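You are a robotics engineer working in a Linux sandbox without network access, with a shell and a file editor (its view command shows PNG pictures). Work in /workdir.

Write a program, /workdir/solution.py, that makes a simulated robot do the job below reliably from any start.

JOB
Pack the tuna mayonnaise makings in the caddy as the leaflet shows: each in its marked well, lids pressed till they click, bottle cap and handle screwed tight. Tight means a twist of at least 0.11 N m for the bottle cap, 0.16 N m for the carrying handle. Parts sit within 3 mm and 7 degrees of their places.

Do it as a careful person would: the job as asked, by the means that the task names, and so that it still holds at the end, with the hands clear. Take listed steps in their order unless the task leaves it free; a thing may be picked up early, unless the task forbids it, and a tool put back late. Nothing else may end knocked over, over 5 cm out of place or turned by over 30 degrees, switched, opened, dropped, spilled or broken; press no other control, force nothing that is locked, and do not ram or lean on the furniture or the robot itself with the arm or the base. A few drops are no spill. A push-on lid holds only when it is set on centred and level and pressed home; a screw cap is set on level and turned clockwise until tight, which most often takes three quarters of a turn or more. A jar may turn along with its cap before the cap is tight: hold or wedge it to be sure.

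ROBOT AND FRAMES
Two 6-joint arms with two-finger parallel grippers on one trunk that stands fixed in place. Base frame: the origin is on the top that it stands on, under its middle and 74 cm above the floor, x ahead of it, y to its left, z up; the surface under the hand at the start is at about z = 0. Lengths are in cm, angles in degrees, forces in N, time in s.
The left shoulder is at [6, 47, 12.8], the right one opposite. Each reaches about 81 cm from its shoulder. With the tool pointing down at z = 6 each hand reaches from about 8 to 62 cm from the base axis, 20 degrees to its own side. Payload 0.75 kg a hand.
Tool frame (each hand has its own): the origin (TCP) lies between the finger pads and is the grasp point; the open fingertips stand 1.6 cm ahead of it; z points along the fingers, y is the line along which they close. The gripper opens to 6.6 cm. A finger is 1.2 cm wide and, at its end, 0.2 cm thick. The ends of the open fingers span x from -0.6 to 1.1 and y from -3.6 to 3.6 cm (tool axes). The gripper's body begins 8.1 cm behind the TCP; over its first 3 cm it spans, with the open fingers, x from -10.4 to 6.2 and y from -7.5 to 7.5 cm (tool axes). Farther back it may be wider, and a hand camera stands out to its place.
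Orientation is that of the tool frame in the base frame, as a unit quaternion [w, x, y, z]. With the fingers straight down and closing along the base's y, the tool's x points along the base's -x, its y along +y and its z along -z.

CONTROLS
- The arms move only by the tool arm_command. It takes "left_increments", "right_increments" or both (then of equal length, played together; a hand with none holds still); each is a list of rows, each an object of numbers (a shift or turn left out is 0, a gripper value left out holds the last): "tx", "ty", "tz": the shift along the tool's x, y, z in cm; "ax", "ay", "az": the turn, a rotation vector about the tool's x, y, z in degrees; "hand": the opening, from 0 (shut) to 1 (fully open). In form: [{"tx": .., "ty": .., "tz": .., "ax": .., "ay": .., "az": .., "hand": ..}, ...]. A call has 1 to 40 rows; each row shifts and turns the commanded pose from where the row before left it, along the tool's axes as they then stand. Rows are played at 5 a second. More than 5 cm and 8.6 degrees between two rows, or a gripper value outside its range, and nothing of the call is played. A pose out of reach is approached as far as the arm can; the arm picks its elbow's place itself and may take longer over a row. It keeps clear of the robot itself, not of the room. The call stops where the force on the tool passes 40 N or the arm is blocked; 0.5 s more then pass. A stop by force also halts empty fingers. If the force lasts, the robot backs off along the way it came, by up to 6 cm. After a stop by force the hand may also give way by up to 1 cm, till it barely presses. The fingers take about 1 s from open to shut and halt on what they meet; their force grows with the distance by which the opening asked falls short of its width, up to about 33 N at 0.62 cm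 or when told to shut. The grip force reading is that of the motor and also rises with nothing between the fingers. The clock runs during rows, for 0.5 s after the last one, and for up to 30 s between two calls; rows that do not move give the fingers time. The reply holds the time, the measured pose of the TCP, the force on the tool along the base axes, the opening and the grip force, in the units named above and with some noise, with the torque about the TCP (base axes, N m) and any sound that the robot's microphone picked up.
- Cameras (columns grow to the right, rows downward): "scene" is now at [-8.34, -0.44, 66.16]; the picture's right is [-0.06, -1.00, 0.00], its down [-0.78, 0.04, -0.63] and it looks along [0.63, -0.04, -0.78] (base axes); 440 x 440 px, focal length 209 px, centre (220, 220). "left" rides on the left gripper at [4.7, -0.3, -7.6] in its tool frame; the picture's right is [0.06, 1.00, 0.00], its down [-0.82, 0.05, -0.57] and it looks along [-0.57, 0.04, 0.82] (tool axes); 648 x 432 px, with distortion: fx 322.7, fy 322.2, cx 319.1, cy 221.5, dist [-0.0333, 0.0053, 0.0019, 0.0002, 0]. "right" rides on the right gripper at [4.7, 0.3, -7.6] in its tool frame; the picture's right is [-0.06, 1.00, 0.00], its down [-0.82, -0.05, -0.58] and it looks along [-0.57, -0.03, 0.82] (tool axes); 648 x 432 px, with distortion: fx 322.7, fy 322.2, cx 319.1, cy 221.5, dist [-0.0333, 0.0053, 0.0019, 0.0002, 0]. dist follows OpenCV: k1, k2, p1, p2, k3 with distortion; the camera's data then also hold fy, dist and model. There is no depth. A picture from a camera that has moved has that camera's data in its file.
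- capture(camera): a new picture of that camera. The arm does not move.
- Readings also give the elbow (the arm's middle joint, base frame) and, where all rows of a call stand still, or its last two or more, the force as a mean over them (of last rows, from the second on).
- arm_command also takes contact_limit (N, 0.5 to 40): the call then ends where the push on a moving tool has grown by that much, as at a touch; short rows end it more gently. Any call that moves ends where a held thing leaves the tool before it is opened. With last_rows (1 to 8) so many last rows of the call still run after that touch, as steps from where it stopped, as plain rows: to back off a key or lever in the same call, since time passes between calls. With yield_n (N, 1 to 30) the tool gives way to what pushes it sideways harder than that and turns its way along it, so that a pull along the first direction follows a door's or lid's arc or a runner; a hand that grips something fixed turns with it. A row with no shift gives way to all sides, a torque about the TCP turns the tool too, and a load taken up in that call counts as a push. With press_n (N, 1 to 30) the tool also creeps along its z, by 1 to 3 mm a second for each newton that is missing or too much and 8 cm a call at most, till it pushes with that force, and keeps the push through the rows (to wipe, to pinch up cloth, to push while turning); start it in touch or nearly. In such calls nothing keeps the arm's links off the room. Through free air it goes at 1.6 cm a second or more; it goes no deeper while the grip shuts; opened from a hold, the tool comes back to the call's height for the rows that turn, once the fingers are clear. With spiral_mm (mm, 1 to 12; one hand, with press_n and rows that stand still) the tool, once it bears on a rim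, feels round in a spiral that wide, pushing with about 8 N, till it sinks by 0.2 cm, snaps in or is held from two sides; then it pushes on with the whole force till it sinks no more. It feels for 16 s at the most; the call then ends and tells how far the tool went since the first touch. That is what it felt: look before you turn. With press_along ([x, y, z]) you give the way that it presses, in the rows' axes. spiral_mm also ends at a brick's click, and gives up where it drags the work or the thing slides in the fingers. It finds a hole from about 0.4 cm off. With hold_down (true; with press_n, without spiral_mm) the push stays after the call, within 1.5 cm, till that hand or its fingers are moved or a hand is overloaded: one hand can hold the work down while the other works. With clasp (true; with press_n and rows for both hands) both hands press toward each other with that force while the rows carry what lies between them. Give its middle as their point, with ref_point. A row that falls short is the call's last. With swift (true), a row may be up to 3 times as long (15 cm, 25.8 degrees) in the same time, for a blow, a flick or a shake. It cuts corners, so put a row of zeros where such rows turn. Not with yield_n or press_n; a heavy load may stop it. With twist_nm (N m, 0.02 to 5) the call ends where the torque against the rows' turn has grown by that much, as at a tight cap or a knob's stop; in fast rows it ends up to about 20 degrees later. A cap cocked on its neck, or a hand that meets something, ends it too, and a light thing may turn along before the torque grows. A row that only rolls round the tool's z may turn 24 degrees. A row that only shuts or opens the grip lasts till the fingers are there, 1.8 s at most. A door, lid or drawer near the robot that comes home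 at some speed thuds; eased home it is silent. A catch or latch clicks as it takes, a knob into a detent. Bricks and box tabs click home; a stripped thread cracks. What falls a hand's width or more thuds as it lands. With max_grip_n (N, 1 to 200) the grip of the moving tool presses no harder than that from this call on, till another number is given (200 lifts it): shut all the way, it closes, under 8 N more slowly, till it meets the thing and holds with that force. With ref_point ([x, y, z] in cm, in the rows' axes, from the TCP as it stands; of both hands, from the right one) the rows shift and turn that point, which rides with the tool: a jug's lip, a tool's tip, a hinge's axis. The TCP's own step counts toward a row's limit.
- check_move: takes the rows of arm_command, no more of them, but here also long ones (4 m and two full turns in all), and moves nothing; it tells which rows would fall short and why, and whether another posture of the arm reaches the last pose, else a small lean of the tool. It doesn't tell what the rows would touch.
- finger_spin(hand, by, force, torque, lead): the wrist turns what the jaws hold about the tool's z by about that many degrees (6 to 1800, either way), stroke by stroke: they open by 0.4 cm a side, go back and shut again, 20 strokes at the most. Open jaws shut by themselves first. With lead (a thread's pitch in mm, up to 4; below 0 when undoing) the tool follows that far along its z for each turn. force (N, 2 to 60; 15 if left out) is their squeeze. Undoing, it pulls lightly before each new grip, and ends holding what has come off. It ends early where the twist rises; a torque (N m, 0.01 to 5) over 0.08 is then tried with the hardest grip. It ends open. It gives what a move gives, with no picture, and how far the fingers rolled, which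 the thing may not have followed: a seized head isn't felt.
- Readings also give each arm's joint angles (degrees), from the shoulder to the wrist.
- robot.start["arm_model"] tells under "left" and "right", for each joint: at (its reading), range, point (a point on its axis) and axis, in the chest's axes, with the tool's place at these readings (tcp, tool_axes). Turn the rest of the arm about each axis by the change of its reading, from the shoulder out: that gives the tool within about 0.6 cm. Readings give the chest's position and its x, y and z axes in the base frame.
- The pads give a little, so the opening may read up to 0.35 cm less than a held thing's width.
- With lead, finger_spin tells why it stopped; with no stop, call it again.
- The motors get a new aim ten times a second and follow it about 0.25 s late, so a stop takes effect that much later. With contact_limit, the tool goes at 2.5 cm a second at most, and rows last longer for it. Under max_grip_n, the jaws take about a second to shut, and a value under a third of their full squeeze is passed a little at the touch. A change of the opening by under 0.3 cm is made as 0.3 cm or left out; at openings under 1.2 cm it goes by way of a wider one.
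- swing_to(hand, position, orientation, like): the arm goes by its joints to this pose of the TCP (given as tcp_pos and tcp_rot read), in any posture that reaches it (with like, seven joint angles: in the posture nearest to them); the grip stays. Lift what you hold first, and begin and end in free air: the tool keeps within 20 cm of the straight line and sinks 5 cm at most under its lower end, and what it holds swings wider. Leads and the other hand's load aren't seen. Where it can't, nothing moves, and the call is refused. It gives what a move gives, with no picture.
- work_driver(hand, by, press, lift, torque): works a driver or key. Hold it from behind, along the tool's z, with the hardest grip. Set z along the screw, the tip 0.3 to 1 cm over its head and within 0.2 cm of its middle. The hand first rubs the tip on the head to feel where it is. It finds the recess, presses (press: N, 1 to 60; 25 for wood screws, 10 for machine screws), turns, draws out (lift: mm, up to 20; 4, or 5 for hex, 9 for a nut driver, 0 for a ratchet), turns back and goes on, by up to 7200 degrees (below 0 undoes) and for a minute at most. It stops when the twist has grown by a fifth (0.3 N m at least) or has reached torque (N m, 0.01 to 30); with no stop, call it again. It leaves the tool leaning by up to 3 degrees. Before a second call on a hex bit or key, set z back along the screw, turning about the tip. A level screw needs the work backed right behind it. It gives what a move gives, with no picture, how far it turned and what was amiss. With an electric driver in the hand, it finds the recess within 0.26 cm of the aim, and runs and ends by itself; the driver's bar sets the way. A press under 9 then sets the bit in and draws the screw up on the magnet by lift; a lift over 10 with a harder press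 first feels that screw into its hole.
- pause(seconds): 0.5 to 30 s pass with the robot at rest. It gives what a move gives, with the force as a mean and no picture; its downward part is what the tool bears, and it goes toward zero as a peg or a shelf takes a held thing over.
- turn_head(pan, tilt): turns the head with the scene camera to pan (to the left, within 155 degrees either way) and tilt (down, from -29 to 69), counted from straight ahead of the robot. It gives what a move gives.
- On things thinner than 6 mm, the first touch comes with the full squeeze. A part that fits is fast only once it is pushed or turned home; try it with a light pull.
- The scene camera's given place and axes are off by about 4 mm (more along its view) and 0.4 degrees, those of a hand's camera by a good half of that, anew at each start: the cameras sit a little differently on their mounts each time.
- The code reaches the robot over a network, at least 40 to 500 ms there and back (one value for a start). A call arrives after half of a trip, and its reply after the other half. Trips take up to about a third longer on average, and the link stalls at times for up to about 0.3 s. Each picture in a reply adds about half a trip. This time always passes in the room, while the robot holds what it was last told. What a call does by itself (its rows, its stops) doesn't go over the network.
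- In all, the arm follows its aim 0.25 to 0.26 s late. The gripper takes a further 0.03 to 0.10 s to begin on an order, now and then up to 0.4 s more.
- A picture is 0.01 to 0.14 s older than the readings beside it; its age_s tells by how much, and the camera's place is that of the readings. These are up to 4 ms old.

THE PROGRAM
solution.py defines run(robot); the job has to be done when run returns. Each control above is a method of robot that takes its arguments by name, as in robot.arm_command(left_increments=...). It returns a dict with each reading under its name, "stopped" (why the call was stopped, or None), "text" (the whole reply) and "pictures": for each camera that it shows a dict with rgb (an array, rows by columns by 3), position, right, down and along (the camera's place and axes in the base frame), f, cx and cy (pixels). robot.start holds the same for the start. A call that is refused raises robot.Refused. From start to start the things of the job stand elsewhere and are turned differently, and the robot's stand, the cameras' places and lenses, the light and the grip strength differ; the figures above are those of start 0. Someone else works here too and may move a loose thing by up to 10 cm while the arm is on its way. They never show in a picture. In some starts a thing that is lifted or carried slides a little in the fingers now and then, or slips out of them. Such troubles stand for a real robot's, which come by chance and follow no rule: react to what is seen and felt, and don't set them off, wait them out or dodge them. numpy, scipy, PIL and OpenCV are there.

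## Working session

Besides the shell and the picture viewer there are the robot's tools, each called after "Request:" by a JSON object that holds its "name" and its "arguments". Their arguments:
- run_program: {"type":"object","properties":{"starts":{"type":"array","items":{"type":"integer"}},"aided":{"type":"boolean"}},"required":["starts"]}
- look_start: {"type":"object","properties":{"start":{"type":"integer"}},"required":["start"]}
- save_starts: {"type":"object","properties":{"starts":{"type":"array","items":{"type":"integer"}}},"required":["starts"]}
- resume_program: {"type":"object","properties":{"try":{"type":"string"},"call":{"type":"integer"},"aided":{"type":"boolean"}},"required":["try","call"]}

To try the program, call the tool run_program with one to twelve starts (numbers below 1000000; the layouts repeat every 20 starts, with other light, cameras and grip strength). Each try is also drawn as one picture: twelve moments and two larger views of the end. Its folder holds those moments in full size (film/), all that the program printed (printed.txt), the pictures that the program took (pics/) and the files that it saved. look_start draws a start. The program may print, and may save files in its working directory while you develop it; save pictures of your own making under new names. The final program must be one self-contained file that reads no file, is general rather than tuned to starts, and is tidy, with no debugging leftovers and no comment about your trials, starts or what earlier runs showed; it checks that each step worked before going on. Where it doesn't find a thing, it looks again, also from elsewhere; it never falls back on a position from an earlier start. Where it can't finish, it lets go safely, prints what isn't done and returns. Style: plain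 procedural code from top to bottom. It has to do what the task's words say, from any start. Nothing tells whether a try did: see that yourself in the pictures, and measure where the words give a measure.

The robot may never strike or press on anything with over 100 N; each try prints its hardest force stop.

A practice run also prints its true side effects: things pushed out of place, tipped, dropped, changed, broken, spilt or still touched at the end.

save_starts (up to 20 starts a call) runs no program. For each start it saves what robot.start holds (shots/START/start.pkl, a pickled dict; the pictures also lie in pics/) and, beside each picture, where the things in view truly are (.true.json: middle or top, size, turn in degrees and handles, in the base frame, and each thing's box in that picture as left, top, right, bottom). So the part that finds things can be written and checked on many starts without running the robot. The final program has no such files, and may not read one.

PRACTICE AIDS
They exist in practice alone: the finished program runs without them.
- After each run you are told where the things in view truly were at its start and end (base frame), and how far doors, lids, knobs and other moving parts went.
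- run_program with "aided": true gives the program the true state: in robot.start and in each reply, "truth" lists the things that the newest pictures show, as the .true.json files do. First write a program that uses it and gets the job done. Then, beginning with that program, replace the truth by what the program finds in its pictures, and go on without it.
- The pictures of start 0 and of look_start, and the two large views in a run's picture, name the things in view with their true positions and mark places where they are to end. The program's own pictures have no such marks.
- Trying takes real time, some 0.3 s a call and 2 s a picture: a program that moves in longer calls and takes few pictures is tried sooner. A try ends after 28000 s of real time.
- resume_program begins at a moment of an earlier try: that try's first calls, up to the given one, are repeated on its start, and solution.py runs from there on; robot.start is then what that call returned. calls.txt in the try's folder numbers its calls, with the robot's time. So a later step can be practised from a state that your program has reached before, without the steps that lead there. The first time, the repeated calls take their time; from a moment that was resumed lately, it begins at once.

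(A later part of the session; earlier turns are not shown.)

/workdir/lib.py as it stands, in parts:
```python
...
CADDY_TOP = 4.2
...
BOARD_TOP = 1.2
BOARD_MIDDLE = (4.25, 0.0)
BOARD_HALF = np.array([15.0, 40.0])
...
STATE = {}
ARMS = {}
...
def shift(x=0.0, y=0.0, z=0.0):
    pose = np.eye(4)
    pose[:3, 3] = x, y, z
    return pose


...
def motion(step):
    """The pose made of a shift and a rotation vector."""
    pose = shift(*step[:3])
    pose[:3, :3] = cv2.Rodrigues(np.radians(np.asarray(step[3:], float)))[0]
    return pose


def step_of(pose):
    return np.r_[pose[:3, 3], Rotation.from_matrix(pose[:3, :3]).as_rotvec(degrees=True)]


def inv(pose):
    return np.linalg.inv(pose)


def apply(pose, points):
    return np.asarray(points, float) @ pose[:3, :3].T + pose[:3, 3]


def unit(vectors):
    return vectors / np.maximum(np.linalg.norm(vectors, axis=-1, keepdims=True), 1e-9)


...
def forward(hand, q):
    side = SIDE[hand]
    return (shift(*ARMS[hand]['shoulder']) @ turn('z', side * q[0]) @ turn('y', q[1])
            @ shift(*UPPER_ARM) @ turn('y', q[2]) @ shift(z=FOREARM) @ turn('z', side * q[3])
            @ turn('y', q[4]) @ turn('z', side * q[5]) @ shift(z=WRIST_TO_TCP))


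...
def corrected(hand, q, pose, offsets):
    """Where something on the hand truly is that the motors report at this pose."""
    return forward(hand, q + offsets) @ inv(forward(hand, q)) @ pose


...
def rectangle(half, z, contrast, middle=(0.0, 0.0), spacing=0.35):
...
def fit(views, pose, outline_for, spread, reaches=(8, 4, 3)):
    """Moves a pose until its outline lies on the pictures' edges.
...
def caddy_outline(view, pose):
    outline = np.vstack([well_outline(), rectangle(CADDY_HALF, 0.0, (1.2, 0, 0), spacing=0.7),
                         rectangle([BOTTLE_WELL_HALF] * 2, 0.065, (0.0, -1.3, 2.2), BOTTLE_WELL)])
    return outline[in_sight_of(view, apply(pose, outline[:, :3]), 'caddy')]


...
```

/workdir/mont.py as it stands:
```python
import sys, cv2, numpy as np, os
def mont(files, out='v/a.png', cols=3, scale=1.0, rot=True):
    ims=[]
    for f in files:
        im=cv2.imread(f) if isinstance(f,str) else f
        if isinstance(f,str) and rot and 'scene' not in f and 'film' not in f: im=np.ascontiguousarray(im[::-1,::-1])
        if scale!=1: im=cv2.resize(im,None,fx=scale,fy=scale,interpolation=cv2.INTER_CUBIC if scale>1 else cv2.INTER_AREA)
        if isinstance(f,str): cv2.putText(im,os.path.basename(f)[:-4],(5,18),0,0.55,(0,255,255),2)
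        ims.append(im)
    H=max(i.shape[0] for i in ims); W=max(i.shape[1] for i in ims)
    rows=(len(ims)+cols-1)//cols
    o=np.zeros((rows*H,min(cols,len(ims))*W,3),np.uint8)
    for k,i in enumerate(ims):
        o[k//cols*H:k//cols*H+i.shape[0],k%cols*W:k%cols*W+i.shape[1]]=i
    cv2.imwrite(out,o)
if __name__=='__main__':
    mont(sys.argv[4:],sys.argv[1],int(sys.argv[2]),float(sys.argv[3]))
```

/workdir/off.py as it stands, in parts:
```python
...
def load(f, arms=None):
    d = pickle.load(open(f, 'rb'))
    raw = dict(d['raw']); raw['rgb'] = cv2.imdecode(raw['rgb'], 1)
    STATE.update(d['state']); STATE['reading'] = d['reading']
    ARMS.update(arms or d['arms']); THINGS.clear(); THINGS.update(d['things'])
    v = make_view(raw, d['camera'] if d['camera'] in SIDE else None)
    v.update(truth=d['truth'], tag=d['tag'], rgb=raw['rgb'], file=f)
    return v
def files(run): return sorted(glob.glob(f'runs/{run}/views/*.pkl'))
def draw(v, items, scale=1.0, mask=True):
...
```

Request:
{"name": "run_program", "arguments": {"starts": [0,3,4,12,15], "aided": true}}

```text
start 0: the program ran to its end; ended at 131 s after 95 calls; force stops 0; side effects: none; picture: runs/008_start0/film.png
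truly, at the start (base frame, cm): red tomato pot middle [32.0, 16.0, 3.6], turned -90.0 degrees; yellow tuna pot middle [30.6, -39.3, 3.6], turned -165.0 degrees; green cucumber pot middle [35.1, 32.9, 3.6], turned 34.0 degrees; purple olive pot middle [29.5, -24.5, 3.6], turned 103.0 degrees; blue mayonnaise pot middle [40.0, 16.0, 3.6], turned -90.0 degrees; lemon juice bottle middle [58.0, 31.2, 2.1], turned -55.0 degrees; pot lid middle [40.0, -22.0, 1.8], turned -90.0 degrees; pot lid middle [41.9, -37.6, 1.8], turned 66.0 degrees; pot lid middle [44.3, 26.6, 1.8], turned 176.0 degrees; pot lid middle [48.2, 11.1, 1.8], turned -132.0 degrees; pot lid middle [42.2, -29.2, 1.8], turned -180.0 degrees; bottle cap middle [46.7, -17.8, 2.1], turned 120.0 degrees; carrying handle middle [47.8, -8.0, 2.3], turned -60.0 degrees; wooden caddy middle [31.7, -3.0, 3.4], turned -90.0 degrees; makings board middle [36.0, -3.0, 1.4], turned -90.0 degrees; caddy leaflet middle [63.0, -3.0, 13.3], turned -90.0 degrees
truly, at the end (base frame, cm): red tomato pot middle [32.0, 16.0, 3.6], turned -90.0 degrees; yellow tuna pot middle [30.6, -39.3, 3.6], turned -165.0 degrees; green cucumber pot middle [35.1, 32.9, 3.6], turned 34.0 degrees; purple olive pot middle [29.5, -24.5, 3.6], turned 103.0 degrees; blue mayonnaise pot middle [40.0, 16.0, 3.6], turned -90.0 degrees; lemon juice bottle middle [58.0, 31.2, 2.1], turned -55.0 degrees; pot lid middle [40.0, -22.0, 1.8], turned -90.0 degrees; pot lid middle [41.9, -37.6, 1.8], turned 66.0 degrees; pot lid middle [44.3, 26.6, 1.8], turned 176.0 degrees; pot lid middle [48.2, 11.1, 1.8], turned -132.0 degrees; pot lid middle [42.2, -29.2, 1.8], turned -180.0 degrees; bottle cap middle [46.7, -17.8, 2.1], turned 120.0 degrees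; carrying handle middle [47.8, -8.0, 2.3], turned -60.0 degrees; small orange t-shirt middle [17.2, 71.8, 3.2], its own corners (two of the hem, then the upper outer ends) [[25.1, 72.3, 0.1], [17.9, 71.5, 0.1], [12.3, 81.7, 0.1], [22.7, 64.1, 0.1]], the middle of its top edge [8.8, 74.1, 0.5], 20% lying open
caddy [31.6  -3.25  4.2   0.    0.    0.1 ] 37
   [66] arm_command stopped: stopped in row 6 (right hand): the arm was blocked (upper arm on something outside); the commanded pose is now the measured one

start 3: the program ran to its end; ended at 135 s after 93 calls; force stops 0; side effects: none; picture: runs/008_start3/film.png
truly, at the start (base frame, cm): red tomato pot middle [32.0, 16.0, 3.6], turned -90.0 degrees; yellow tuna pot middle [28.0, -21.3, 3.6], turned 0.0 degrees; green cucumber pot middle [37.5, 33.7, 3.6], turned 63.0 degrees; purple olive pot middle [32.5, -39.5, 3.6], turned -148.0 degrees; blue mayonnaise pot middle [48.9, 31.2, 3.6], turned -92.0 degrees; lemon juice bottle middle [46.7, 3.6, 5.5], turned -61.0 degrees; pot lid middle [40.0, -22.0, 1.8], turned -90.0 degrees; pot lid middle [42.3, -37.4, 1.8], turned -113.0 degrees; pot lid middle [34.9, 23.7, 1.8], turned 159.0 degrees; pot lid middle [53.3, 23.0, 1.2], turned 99.0 degrees; pot lid middle [33.7, -30.8, 1.8], turned 1.0 degrees; carrying handle middle [46.0, -8.8, 2.5], turned 9.0 degrees; wooden caddy middle [31.8, -3.0, 3.4], turned -90.0 degrees; makings board middle [36.0, -3.0, 1.4], turned -90.0 degrees; caddy leaflet middle [62.6, -5.8, 13.3], turned -91.0 degrees
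truly, at the end (base frame, cm): red tomato pot middle [32.0, 16.0, 3.6], turned -90.0 degrees; yellow tuna pot middle [28.0, -21.3, 3.6], turned 0.0 degrees; green cucumber pot middle [37.5, 33.7, 3.6], turned 63.0 degrees; purple olive pot middle [32.5, -39.5, 3.6], turned -148.0 degrees; blue mayonnaise pot middle [48.9, 31.2, 3.6], turned -92.0 degrees; lemon juice bottle middle [46.7, 3.6, 5.5], turned -61.0 degrees; pot lid middle [40.0, -22.0, 1.8], turned -90.0 degrees; pot lid middle [42.3, -37.4, 1.8], turned -113.0 degrees; pot lid middle [34.9, 23.7, 1.8], turned 159.0 degrees; pot lid middle [53.3, 23.0, 1.2], turned 99.0 degrees; pot lid middle [33.7, -30.8, 1.8], turned 1.0 degrees; bottle cap middle [49.0, -39.7, 2.1], turned -178.0 degrees; carrying handle middle [46.0, -8.8, 2.5], turned 9.0 degrees; small orange t-shirt middle [17.2, 71.8, 3.2], its own corners (two of the hem, then the upper outer ends) [[25.1, 72.3, 0.1], [17.9, 71.5, 0.1], [12.2, 81.7, 0.1], [22.6, 64.1, 0.1]], the middle of its top edge [8.8, 74.1, 0.5], 20% lying open
caddy [32.07 -2.3   4.2  -0.    0.    0.88] 37
   [66] arm_command stopped: stopped in row 6 (right hand): the arm was blocked (upper arm on something outside); the commanded pose is now the measured one

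start 4: the program ran to its end; ended at 148 s after 95 calls; force stops 0; side effects: none; picture: runs/008_start4/film.png
truly, at the start (base frame, cm): red tomato pot middle [28.2, 17.8, 3.6], turned 96.0 degrees; yellow tuna pot middle [26.2, -23.8, 3.6], turned 162.0 degrees; green cucumber pot middle [31.7, 31.4, 3.6], turned 141.0 degrees; purple olive pot middle [26.6, -33.7, 3.6], turned -5.0 degrees; blue mayonnaise pot middle [35.5, 18.0, 3.6], turned -170.0 degrees; lemon juice bottle middle [46.9, 28.9, 5.5], turned 71.0 degrees; pot lid middle [39.9, -39.9, 1.8], turned 122.0 degrees; pot lid middle [49.5, -34.7, 1.8], turned -110.0 degrees; pot lid middle [40.0, 25.0, 1.8], turned -90.0 degrees; pot lid middle [56.0, 24.6, 0.6], turned 104.0 degrees; pot lid middle [48.7, -20.6, 1.8], turned -77.0 degrees; bottle cap middle [37.8, -24.3, 2.1], turned -174.0 degrees; carrying handle middle [46.4, -0.4, 2.5], turned 112.0 degrees; wooden caddy middle [31.8, -3.0, 3.4], turned -90.0 degrees; makings board middle [36.0, -3.0, 1.4], turned -90.0 degrees; caddy leaflet middle [63.0, -3.0, 13.3], turned -90.0 degrees
truly, at the end (base frame, cm): red tomato pot middle [28.2, 17.8, 3.6], turned 96.0 degrees; yellow tuna pot middle [26.2, -23.8, 3.6], turned 162.0 degrees; green cucumber pot middle [31.7, 31.4, 3.6], turned 141.0 degrees; purple olive pot middle [26.6, -33.7, 3.6], turned -5.0 degrees; blue mayonnaise pot middle [35.5, 18.0, 3.6], turned -170.0 degrees; lemon juice bottle middle [46.9, 28.9, 5.5], turned 71.0 degrees; pot lid middle [39.9, -39.9, 1.8], turned 122.0 degrees; pot lid middle [49.5, -34.7, 1.8], turned -110.0 degrees; pot lid middle [40.0, 25.0, 1.8], turned -90.0 degrees; pot lid middle [56.0, 24.6, 0.6], turned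 104.0 degrees; pot lid middle [48.7, -20.6, 1.8], turned -77.0 degrees; bottle cap middle [37.8, -24.3, 2.1], turned -174.0 degrees; carrying handle middle [46.4, -0.4, 2.5], turned 112.0 degrees; small orange t-shirt middle [17.2, 71.8, 3.2], its own corners (two of the hem, then the upper outer ends) [[25.1, 72.3, 0.1], [17.9, 71.5, 0.1], [12.2, 81.7, 0.1], [22.6, 64.1, 0.1]], the middle of its top edge [8.8, 74.1, 0.5], 20% lying open
caddy [31.8  -2.75  4.2  -0.    0.   -0.3 ] 37
   [68] arm_command stopped: stopped in row 6 (right hand): the arm was blocked (upper arm on something outside); the commanded pose is now the measured one

start 12: the program ran to its end; ended at 143 s after 95 calls; force stops 0; side effects: none; picture: runs/008_start12/film.png
truly, at the start (base frame, cm): red tomato pot middle [32.0, 16.0, 3.6], turned -90.0 degrees; yellow tuna pot middle [40.2, -22.3, 3.6], turned 23.0 degrees; green cucumber pot middle [32.7, 29.1, 3.6], turned -176.0 degrees; purple olive pot middle [29.3, -27.3, 3.6], turned -58.0 degrees; blue mayonnaise pot middle [40.0, 16.0, 3.6], turned -90.0 degrees; lemon juice bottle middle [44.4, 32.2, 5.5], turned 131.0 degrees; pot lid middle [51.4, -34.2, 1.7], turned -4.0 degrees; pot lid middle [28.0, -35.8, 1.8], turned 96.0 degrees; pot lid middle [52.5, 31.5, 1.4], turned 99.0 degrees; pot lid middle [48.2, 3.6, 1.8], turned 66.0 degrees; pot lid middle [48.3, -19.5, 1.8], turned -175.0 degrees; bottle cap middle [42.7, -40.8, 2.1], turned 162.0 degrees; carrying handle middle [47.7, -5.0, 2.4], turned -116.0 degrees; wooden caddy middle [31.7, -3.0, 3.4], turned -90.0 degrees; makings board middle [36.0, -3.0, 1.4], turned -90.0 degrees; caddy leaflet middle [63.0, -3.0, 13.3], turned -90.0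 degrees
truly, at the end (base frame, cm): red tomato pot middle [32.0, 16.0, 3.6], turned -90.0 degrees; yellow tuna pot middle [40.2, -22.3, 3.6], turned 23.0 degrees; green cucumber pot middle [32.7, 29.1, 3.6], turned -176.0 degrees; purple olive pot middle [29.3, -27.3, 3.6], turned -58.0 degrees; blue mayonnaise pot middle [40.0, 16.0, 3.6], turned -90.0 degrees; lemon juice bottle middle [44.4, 32.2, 5.5], turned 131.0 degrees; pot lid middle [51.4, -34.2, 1.7], turned -4.0 degrees; pot lid middle [28.0, -35.8, 1.8], turned 96.0 degrees; pot lid middle [52.5, 31.5, 1.4], turned 99.0 degrees; pot lid middle [48.2, 3.6, 1.8], turned 66.0 degrees; pot lid middle [48.3, -19.5, 1.8], turned -175.0 degrees; bottle cap middle [42.7, -40.8, 2.1], turned 162.0 degrees; carrying handle middle [47.7, -5.0, 2.4], turned -116.0 degrees; small orange t-shirt middle [17.2, 71.8, 3.2], its own corners (two of the hem, then the upper outer ends) [[25.1, 72.3, 0.1], [17.9, 71.5, 0.1], [12.3, 81.7, 0.1], [22.7, 64.1, 0.1]], the middle of its top edge [8.8, 74.1, 0.5], 20% lying open
caddy [32.07 -2.83  4.2  -0.    0.    0.09] 37
   [66] arm_command stopped: stopped in row 6 (right hand): the arm was blocked (upper arm on something outside); the commanded pose is now the measured one

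start 15: the program ran to its end; ended at 149 s after 95 calls; force stops 0; side effects: none; picture: runs/008_start15/film.png
truly, at the start (base frame, cm): red tomato pot middle [37.0, 34.9, 3.6], turned 6.0 degrees; yellow tuna pot middle [24.0, -30.4, 3.6], turned -172.0 degrees; green cucumber pot middle [31.8, 18.4, 3.6], turned -73.0 degrees; purple olive pot middle [26.7, -21.4, 3.6], turned -132.0 degrees; blue mayonnaise pot middle [47.3, 2.2, 3.6], turned 74.0 degrees; lemon juice bottle middle [50.1, 31.8, 5.5], turned -139.0 degrees; pot lid middle [35.5, -21.2, 1.8], turned 124.0 degrees; pot lid middle [30.0, -40.7, 1.8], turned -63.0 degrees; pot lid middle [40.0, 25.0, 1.8], turned -90.0 degrees; pot lid middle [43.8, 15.1, 1.8], turned 159.0 degrees; pot lid middle [48.1, -24.6, 1.8], turned 56.0 degrees; bottle cap middle [31.9, -31.8, 2.1], turned 95.0 degrees; carrying handle middle [47.2, -10.0, 7.7], turned -90.0 degrees; wooden caddy middle [31.8, -3.0, 3.4], turned -90.0 degrees; makings board middle [36.0, -3.0, 1.4], turned -90.0 degrees; caddy leaflet middle [63.0, -3.0, 13.3], turned -90.0 degrees
truly, at the end (base frame, cm): red tomato pot middle [37.0, 34.9, 3.6], turned 6.0 degrees; yellow tuna pot middle [24.0, -30.4, 3.6], turned -172.0 degrees; green cucumber pot middle [31.8, 18.4, 3.6], turned -73.0 degrees; purple olive pot middle [26.7, -21.4, 3.6], turned -132.0 degrees; blue mayonnaise pot middle [47.3, 2.2, 3.6], turned 74.0 degrees; lemon juice bottle middle [50.1, 31.8, 5.5], turned -139.0 degrees; pot lid middle [35.5, -21.2, 1.8], turned 124.0 degrees; pot lid middle [30.0, -40.7, 1.8], turned -63.0 degrees; pot lid middle [40.0, 25.0, 1.8], turned -90.0 degrees; pot lid middle [43.8, 15.1, 1.8], turned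 159.0 degrees; pot lid middle [48.1, -24.6, 1.8], turned 56.0 degrees; bottle cap middle [31.9, -31.8, 2.1], turned 95.0 degrees; carrying handle middle [47.2, -10.0, 7.7], turned -90.0 degrees; small orange t-shirt middle [17.2, 71.8, 3.2], its own corners (two of the hem, then the upper outer ends) [[25.1, 72.3, 0.1], [17.9, 71.5, 0.1], [12.2, 81.7, 0.1], [22.6, 64.1, 0.1]], the middle of its top edge [8.8, 74.1, 0.5], 20% lying open
caddy [31.28 -2.85  4.2  -0.    0.    0.57] 37
   [66] arm_command stopped: stopped in row 6 (right hand): the arm was blocked (upper arm on something outside); the commanded pose is now the measured one
```

```bash
cd /workdir && python3 -c "
from off import *
for f in files('008_start0'):
    v=load(f)
    if v['tag']=='survey': print(f[-8:],v['hand'],v['joints'],v['tool'][:3,3],STATE['reading'][v['hand']+'_elbow'],STATE['reading'][v['hand']+'_force'])
"; ls runs/008_start0/film | tr '\n' ' '
```

```text
0039.pkl left [ 67.9 -26.3 117.7  -8.   87.   69.1] [16.47 27.05 21.88] [3.0, 54.39, 42.29] [-0.1, 3.2, -1.6]
0041.pkl left [ 43.2 -16.2 109.2  -6.2  82.8  44.5] [28.01 28.63 21.96] [4.1, 48.81, 43.3] [-3.5, 1.5, -2.1]
0043.pkl left [29.6 -0.1 91.8 -4.6 83.3 30.5] [39.18 29.57 22.13] [11.08, 44.1, 42.81] [-4.2, 0.5, -2.7]
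0045.pkl left [28.6 25.9 54.8 -5.  94.3 28.8] [50.32 24.66 22.17] [22.21, 38.2, 37.2] [-6.9, 2.6, -3.4]
0047.pkl left [ 44.3  36.4  37.6  -4.9 101.2  24.6] [44.96 11.25 21.85] [22.21, 31.2, 33.38] [-6.6, 6.7, -3.7]
0049.pkl left [55.3 12.7 76.  -7.3 88.  55.8] [32.53 12.67 21.64] [13.09, 36.81, 40.8] [3.5, -4.9, 2.1]
0051.pkl left [87.8  4.3 86.6 -8.8 88.1 88.9] [10.19  8.81 22.01] [6.31, 38.78, 42.3] [0.3, 3.8, -1.8]
0067.pkl right [ 41.6 -38.5 122.3  -0.4  92.   45.4] [ 19.29 -36.27  23.24] [-4.49, -56.29, 40.02] [-0.8, 0.0, -1.9]
0069.pkl right [ 29.2 -23.4 114.2   0.7  83.7  31.5] [ 28.2  -35.01  22.28] [0.4, -50.11, 42.7] [-2.4, -0.7, -2.2]
0071.pkl right [18.  -5.  96.5  1.7 82.4 20.3] [ 39.42 -36.01  22.33] [9.2, -45.99, 43.19] [-3.6, -0.8, -0.5]
0073.pkl right [19.4 19.8 63.8  0.9 90.6 21.4] [ 50.68 -31.3   22.2 ] [20.91, -41.8, 39.01] [-5.0, -2.2, -3.0]
0075.pkl right [37.3 23.2 59.3  0.8 92.  19.1] [ 44.76 -17.52  21.78] [19.79, -36.5, 38.01] [-5.4, -4.0, -2.9]
0077.pkl right [48.1  2.8 88.7 -1.7 84.3 49.8] [ 32.55 -18.97  21.61] [10.89, -41.49, 42.51] [3.5, 3.2, 1.7]
0079.pkl right [ 85.5  -8.2 100.9  -3.7  85.7  88. ] [ 10.32 -15.31  21.89] [6.1, -45.39, 43.31] [1.1, -2.5, -1.9]
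00_0s.png 01_6s.png 02_20s.png 03_33s.png 04_48s.png 05_65s.png 06_73s.png 07_85s.png 08_97s.png 09_110s.png 10_123s.png 11_131s.png 
```

View /workdir/runs/008_start0/film.png

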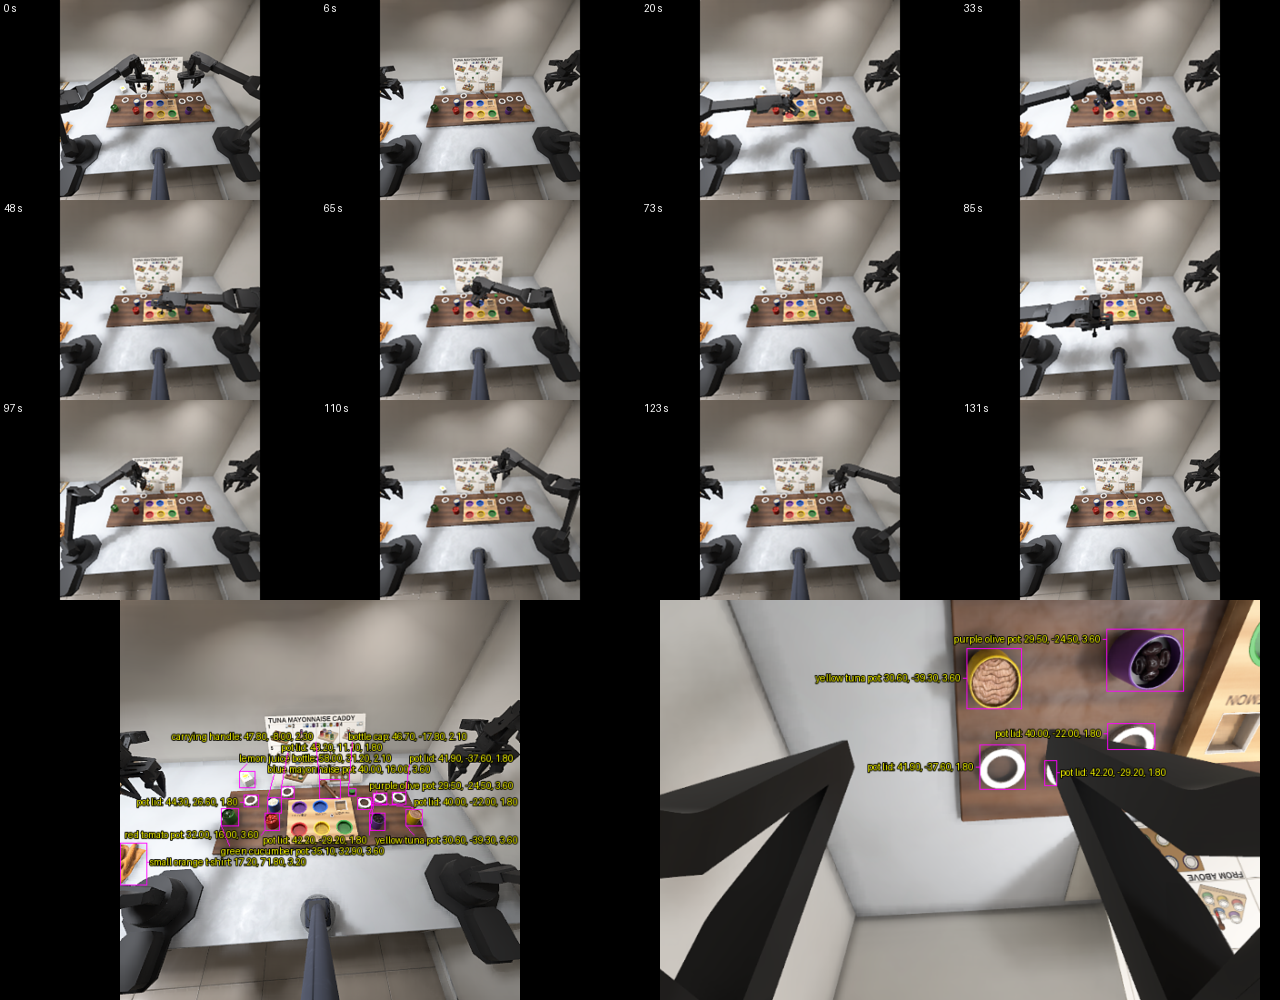

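```bash
cd /workdir
cat > an9.py <<'EOF'
from off import *
import sys
def board_outline(view, pose):
    eye = apply(inv(pose), view['camera'][:3, 3])
    o = rectangle(BOARD_HALF, BOARD_TOP - CADDY_TOP, (-1.2, 0, 0), BOARD_MIDDLE, 1.0)
    o[((eye - o[:, :3]) * o[:, 6:9]).sum(1) > 0, 2] -= BOARD_TOP
    return o
def both(view, pose):
    o = np.vstack([caddy_outline(view, pose), board_outline(view, pose)])
    loc = apply(inv(view['camera']) @ pose, o[:, :3])
    return o[loc[:, 2] > 0.55 * np.linalg.norm(loc, axis=1)]
if __name__ == '__main__':
  out = {}
  for s in [0, 3, 4, 12, 15]:
    F = files(f'008_start{s}'); last = pickle.load(open(F[-1], 'rb')); S = []; ims = []
    for f in F[1:]:
        v = load(f, last['arms']); STATE['caddy'] = last['state']['caddy']
        r = fit([v], STATE['caddy'], both, (1, 1, 1, 1.5, 1.5, 1.5), (12, 8, 5, 3, 3))
        if s == 3:
            if v['tag'] == 'survey': ims.append(draw(v, [(r['pose'], both(v, r['pose']))]))
        if r['share'] > 0.6 and r['agree'] > 30:
            S.append(({k: v[k] for k in ('hand', 'joints', 'reported', 'tag')}, inv(v['camera']) @ r['pose'], r['covariance'], r['agree'], r['share']))
    print(s, len(F), len(S), np.percentile([x[4] for x in S], [0, 10, 50]))
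    out[s] = S
    if ims: mont(ims[:6] + ims[7:13], 'v/a.png', 3, 0.85)
  pickle.dump(out, open('sight.pkl', 'wb'))
EOF
python3 an9.py
```

```text
0 44 40 [0.78 0.81 0.91]
3 43 39 [0.72 0.78 0.88]
4 44 38 [0.73 0.79 0.88]
12 44 37 [0.74 0.79 0.87]
15 44 42 [0.76 0.79 0.88]
```

View /workdir/v/a.png

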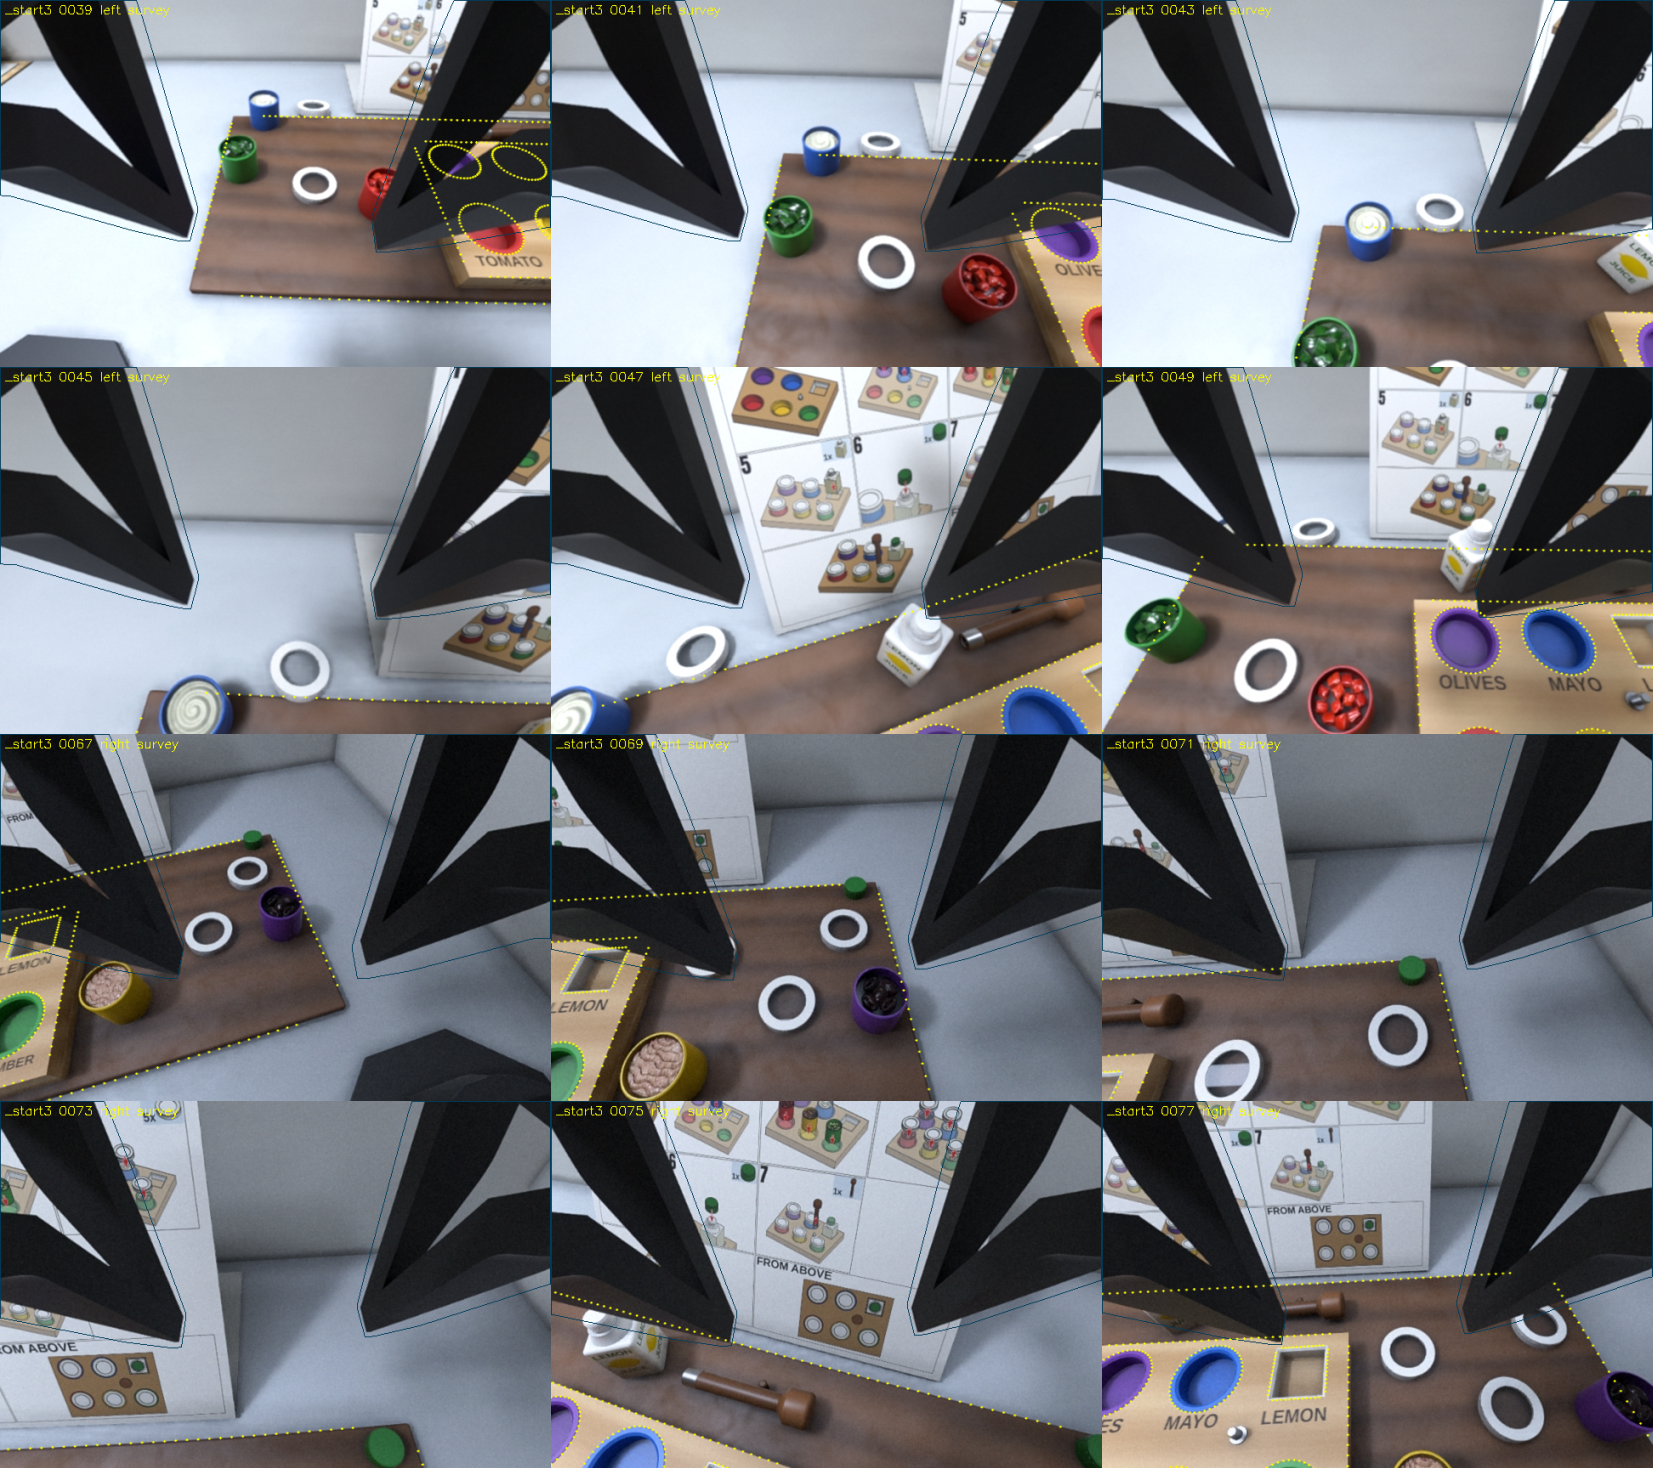

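```bash
cd /workdir && cat > an10.py <<'EOF'
from off import *
out=pickle.load(open('sight.pkl','rb'))
load(files('008_start0')[1])
def gt(h,q):
    a=np.radians; r1=30*np.sin(a(q[1]))+6*np.cos(a(q[1])); r2=30*np.sin(a(q[1]+q[2])); T=forward(h,q); rad=unit((T[:3,3]-20*T[:3,2]-ARMS[h]['shoulder'])*[1,1,0]); r3=8*T[:3,2]@rad
    return np.array([0,(0.8*r1/2+0.85*(r1+0.45*r2)+0.9*(r1+r2+r3)),0.85*0.45*r2+0.9*(r2+r3),0,0.9*r3,0])*0.0981
Q0=np.array([55,15,75,0,85,20.])
models={
 'const':(lambda h,q:np.zeros((6,0)),[]),
 'grav':(lambda h,q:np.diag(gt(h,q)-[0,6,3.5,0,0,0])[:,[1,2,4]],[.1,.3,.5]),
 'slope':(lambda h,q:np.diag((q-Q0)/57.3),[.5]*6),
 'slope23':(lambda h,q:np.diag((q-Q0)/57.3)[:,1:3],[.5]*2),
 'sin2':(lambda h,q:np.c_[np.diag(np.sin(np.radians(q-Q0))),np.diag(1-np.cos(np.radians(q-Q0)))],[.5]*12),
}
for name,(B,sp) in models.items():
  print(name)
  for s,S in out.items():
    n=12+len(sp); start=shift(31.75,-3,4.2)
    spread=np.r_[([1,1,1,3,2,3,.3,.3,.3,.3,.3,.3]+sp)*2,2,2,5]
    floor=np.diag([0.02]*3+[0.04]*3)**2
    W=[np.linalg.cholesky(inv(0.1*x[2]+floor)).T for x in S]; BB=[B(x[0]['hand'],x[0]['joints']) for x in S]
    def misses(z):
        P=[]
        for (v,ic,*_),w,b in zip(S,W,BB):
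            own=z[:n] if v['hand']=='left' else z[n:2*n]
            cam=corrected(v['hand'],v['joints'],v['reported'],own[:6]+b@own[12:])@motion(own[6:12])
            P.append(w@step_of(inv(cam@ic)@start@motion([z[-3],z[-2],0,0,0,z[-1]])))
        return np.r_[np.concatenate(P),z/spread]
    z=np.zeros(2*n+3)
    for it in range(4):
        r=misses(z); J=np.array([misses(z+d)-r for d in 1e-3*np.eye(len(z))]).T/1e-3
        w=1/(1+(r/3)**2) if it else np.ones(len(r)); w[-len(z):]=1
        z-=np.linalg.solve(J.T@(J*w[:,None]),J.T@(w*r))
    r=misses(z)[:-len(z)]
    print('  ',s,'rms %.2f'%np.sqrt(np.mean(np.minimum(r*r,16))),'caddy',z[-3:],'L',z[6:9],z[12:n],'R',z[n+6:n+9],z[n+12:2*n])
EOF
python3 an10.py
```

```text
const
   0 rms 2.15 caddy [-0.19 -0.22 -0.06] L [ 0.11 -0.21  0.2 ] [] R [0.25 0.28 0.01] []
   3 rms 2.58 caddy [0.02 0.66 0.79] L [ 0.13 -0.07  0.23] [] R [-0.25 -0.03  0.07] []
   4 rms 2.21 caddy [ 0.1   0.17 -0.12] L [ 0.04 -0.15  0.04] [] R [ 0.13  0.09 -0.31] []
   12 rms 2.03 caddy [0.34 0.17 0.25] L [ 0.01 -0.07 -0.18] [] R [ 0.05  0.04 -0.33] []
   15 rms 1.96 caddy [-0.5   0.15  0.58] L [0.06 0.12 0.11] [] R [-0.03  0.33 -0.04] []
grav
   0 rms 2.09 caddy [-0.22 -0.25 -0.09] L [ 0.1  -0.19  0.17] [-0.    0.07 -0.21] R [0.26 0.22 0.12] [ 0.04 -0.    0.49]
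   3 rms 2.49 caddy [-0.04  0.64  0.76] L [ 0.11 -0.07  0.27] [ 0.04  0.16 -0.31] R [-0.24 -0.07  0.15] [ 0.04 -0.25  0.43]
   4 rms 2.16 caddy [ 0.09  0.15 -0.15] L [ 0.04 -0.12 -0.  ] [-0.    0.11 -0.32] R [ 0.14  0.1  -0.33] [ 0.01 -0.19 -0.14]
   12 rms 2.03 caddy [0.31 0.15 0.22] L [ 0.   -0.06 -0.19] [ 0.01  0.1  -0.16] R [ 0.06  0.04 -0.32] [ 0.01 -0.12  0.02]
   15 rms 1.91 caddy [-0.55  0.16  0.6 ] L [0.03 0.12 0.14] [ 0.04  0.05 -0.32] R [-0.01  0.34 -0.03] [ 0.01 -0.04 -0.14]
slope
   0 rms 2.07 caddy [-0.25 -0.22 -0.08] L [ 0.09 -0.25  0.27] [ 0.06  0.13  0.06 -0.48 -0.02 -0.01] R [0.27 0.17 0.18] [-0.01  0.3   0.07 -0.46 -0.23 -0.04]
   3 rms 2.43 caddy [-0.13  0.6   0.74] L [ 0.09 -0.16  0.4 ] [ 0.04  0.15 -0.06 -0.9  -0.21 -0.07] R [-0.23 -0.17  0.29] [ 0.2   0.21 -0.17 -0.43 -0.4  -0.05]
   4 rms 2.16 caddy [ 0.1   0.11 -0.14] L [ 0.03 -0.16  0.05] [-0.02  0.13  0.18 -0.21  0.06 -0.02] R [ 0.15  0.13 -0.3 ] [-0.07 -0.19 -0.26 -0.4  -0.07 -0.03]
   12 rms 2.02 caddy [0.3  0.09 0.2 ] L [-0.   -0.08 -0.16] [-0.05  0.15  0.16 -0.3   0.04 -0.  ] R [ 0.06 -0.02 -0.22] [ 0.01 -0.02 -0.18 -0.68 -0.22 -0.02]
   15 rms 1.81 caddy [-0.63  0.16  0.62] L [0.02 0.05 0.22] [ 0.14  0.17 -0.06 -0.41 -0.06 -0.  ] R [0.   0.27 0.07] [ 0.12  0.2   0.04 -0.59 -0.05 -0.01]
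slope23
   0 rms 2.10 caddy [-0.23 -0.25 -0.1 ] L [ 0.1  -0.21  0.21] [0.04 0.04] R [0.27 0.24 0.08] [0.34 0.1 ]
   3 rms 2.48 caddy [-0.04  0.65  0.76] L [ 0.11 -0.07  0.25] [ 0.04 -0.11] R [-0.23 -0.03  0.1 ] [ 0.18 -0.03]
   4 rms 2.18 caddy [ 0.11  0.11 -0.13] L [ 0.02 -0.17  0.07] [0.11 0.16] R [ 0.14  0.14 -0.34] [-0.19 -0.24]
   12 rms 2.04 caddy [0.32 0.13 0.23] L [-0.   -0.1  -0.15] [0.15 0.13] R [ 0.06  0.06 -0.33] [-0.04 -0.1 ]
   15 rms 1.93 caddy [-0.55  0.17  0.6 ] L [0.04 0.13 0.13] [ 0.06 -0.11] R [-0.01  0.33 -0.02] [ 0.08 -0.  ]
sin2
   0 rms 2.00 caddy [-0.25 -0.23 -0.08] L [ 0.09 -0.25  0.26] [ 0.05  0.14  0.09 -0.46  0.02 -0.01 -0.02  0.1  -0.14 -0.04  0.03  0.02] R [0.26 0.17 0.18] [-0.06  0.39  0.18 -0.45 -0.02 -0.07 -0.2  -0.24 -0.12 -0.48  0.69 -0.  ]
   3 rms 2.41 caddy [-0.09  0.65  0.79] L [ 0.1  -0.16  0.41] [ 0.05  0.24 -0.01 -0.77 -0.11 -0.09 -0.11 -0.12 -0.04  0.    0.87  0.06] R [-0.24 -0.14  0.33] [ 0.33  0.26 -0.16 -0.41 -0.37 -0.03  0.81 -0.64  0.36 -0.45  0.27  0.1 ]
   4 rms 2.09 caddy [ 0.1   0.09 -0.16] L [ 0.03 -0.13  0.02] [-0.06  0.17  0.26 -0.12  0.21 -0.02 -0.42  0.12 -0.25 -0.04  0.26  0.05] R [ 0.14  0.11 -0.29] [-0.01 -0.19 -0.3  -0.31 -0.12 -0.03  0.41  0.27  0.05  0.25  0.17  0.07]
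   12 rms 1.98 caddy [0.26 0.05 0.15] L [-0.01 -0.07 -0.17] [-0.05  0.19  0.21 -0.24  0.1  -0.    0.22 -0.06 -0.1  -0.09  0.06  0.  ] R [ 0.07 -0.05 -0.18] [ 0.12  0.08 -0.22 -0.67 -0.29 -0.02  0.76 -0.54  0.37 -0.06  0.01  0.04]
   15 rms 1.79 caddy [-0.63  0.16  0.61] L [0.02 0.05 0.23] [ 0.17  0.24 -0.01 -0.34  0.02  0.01  0.04 -0.28  0.07  0.09  0.28  0.05] R [0.01 0.27 0.08] [ 0.17  0.25  0.08 -0.48  0.01  0.    0.28 -0.19  0.04  0.18  0.18  0.  ]
```

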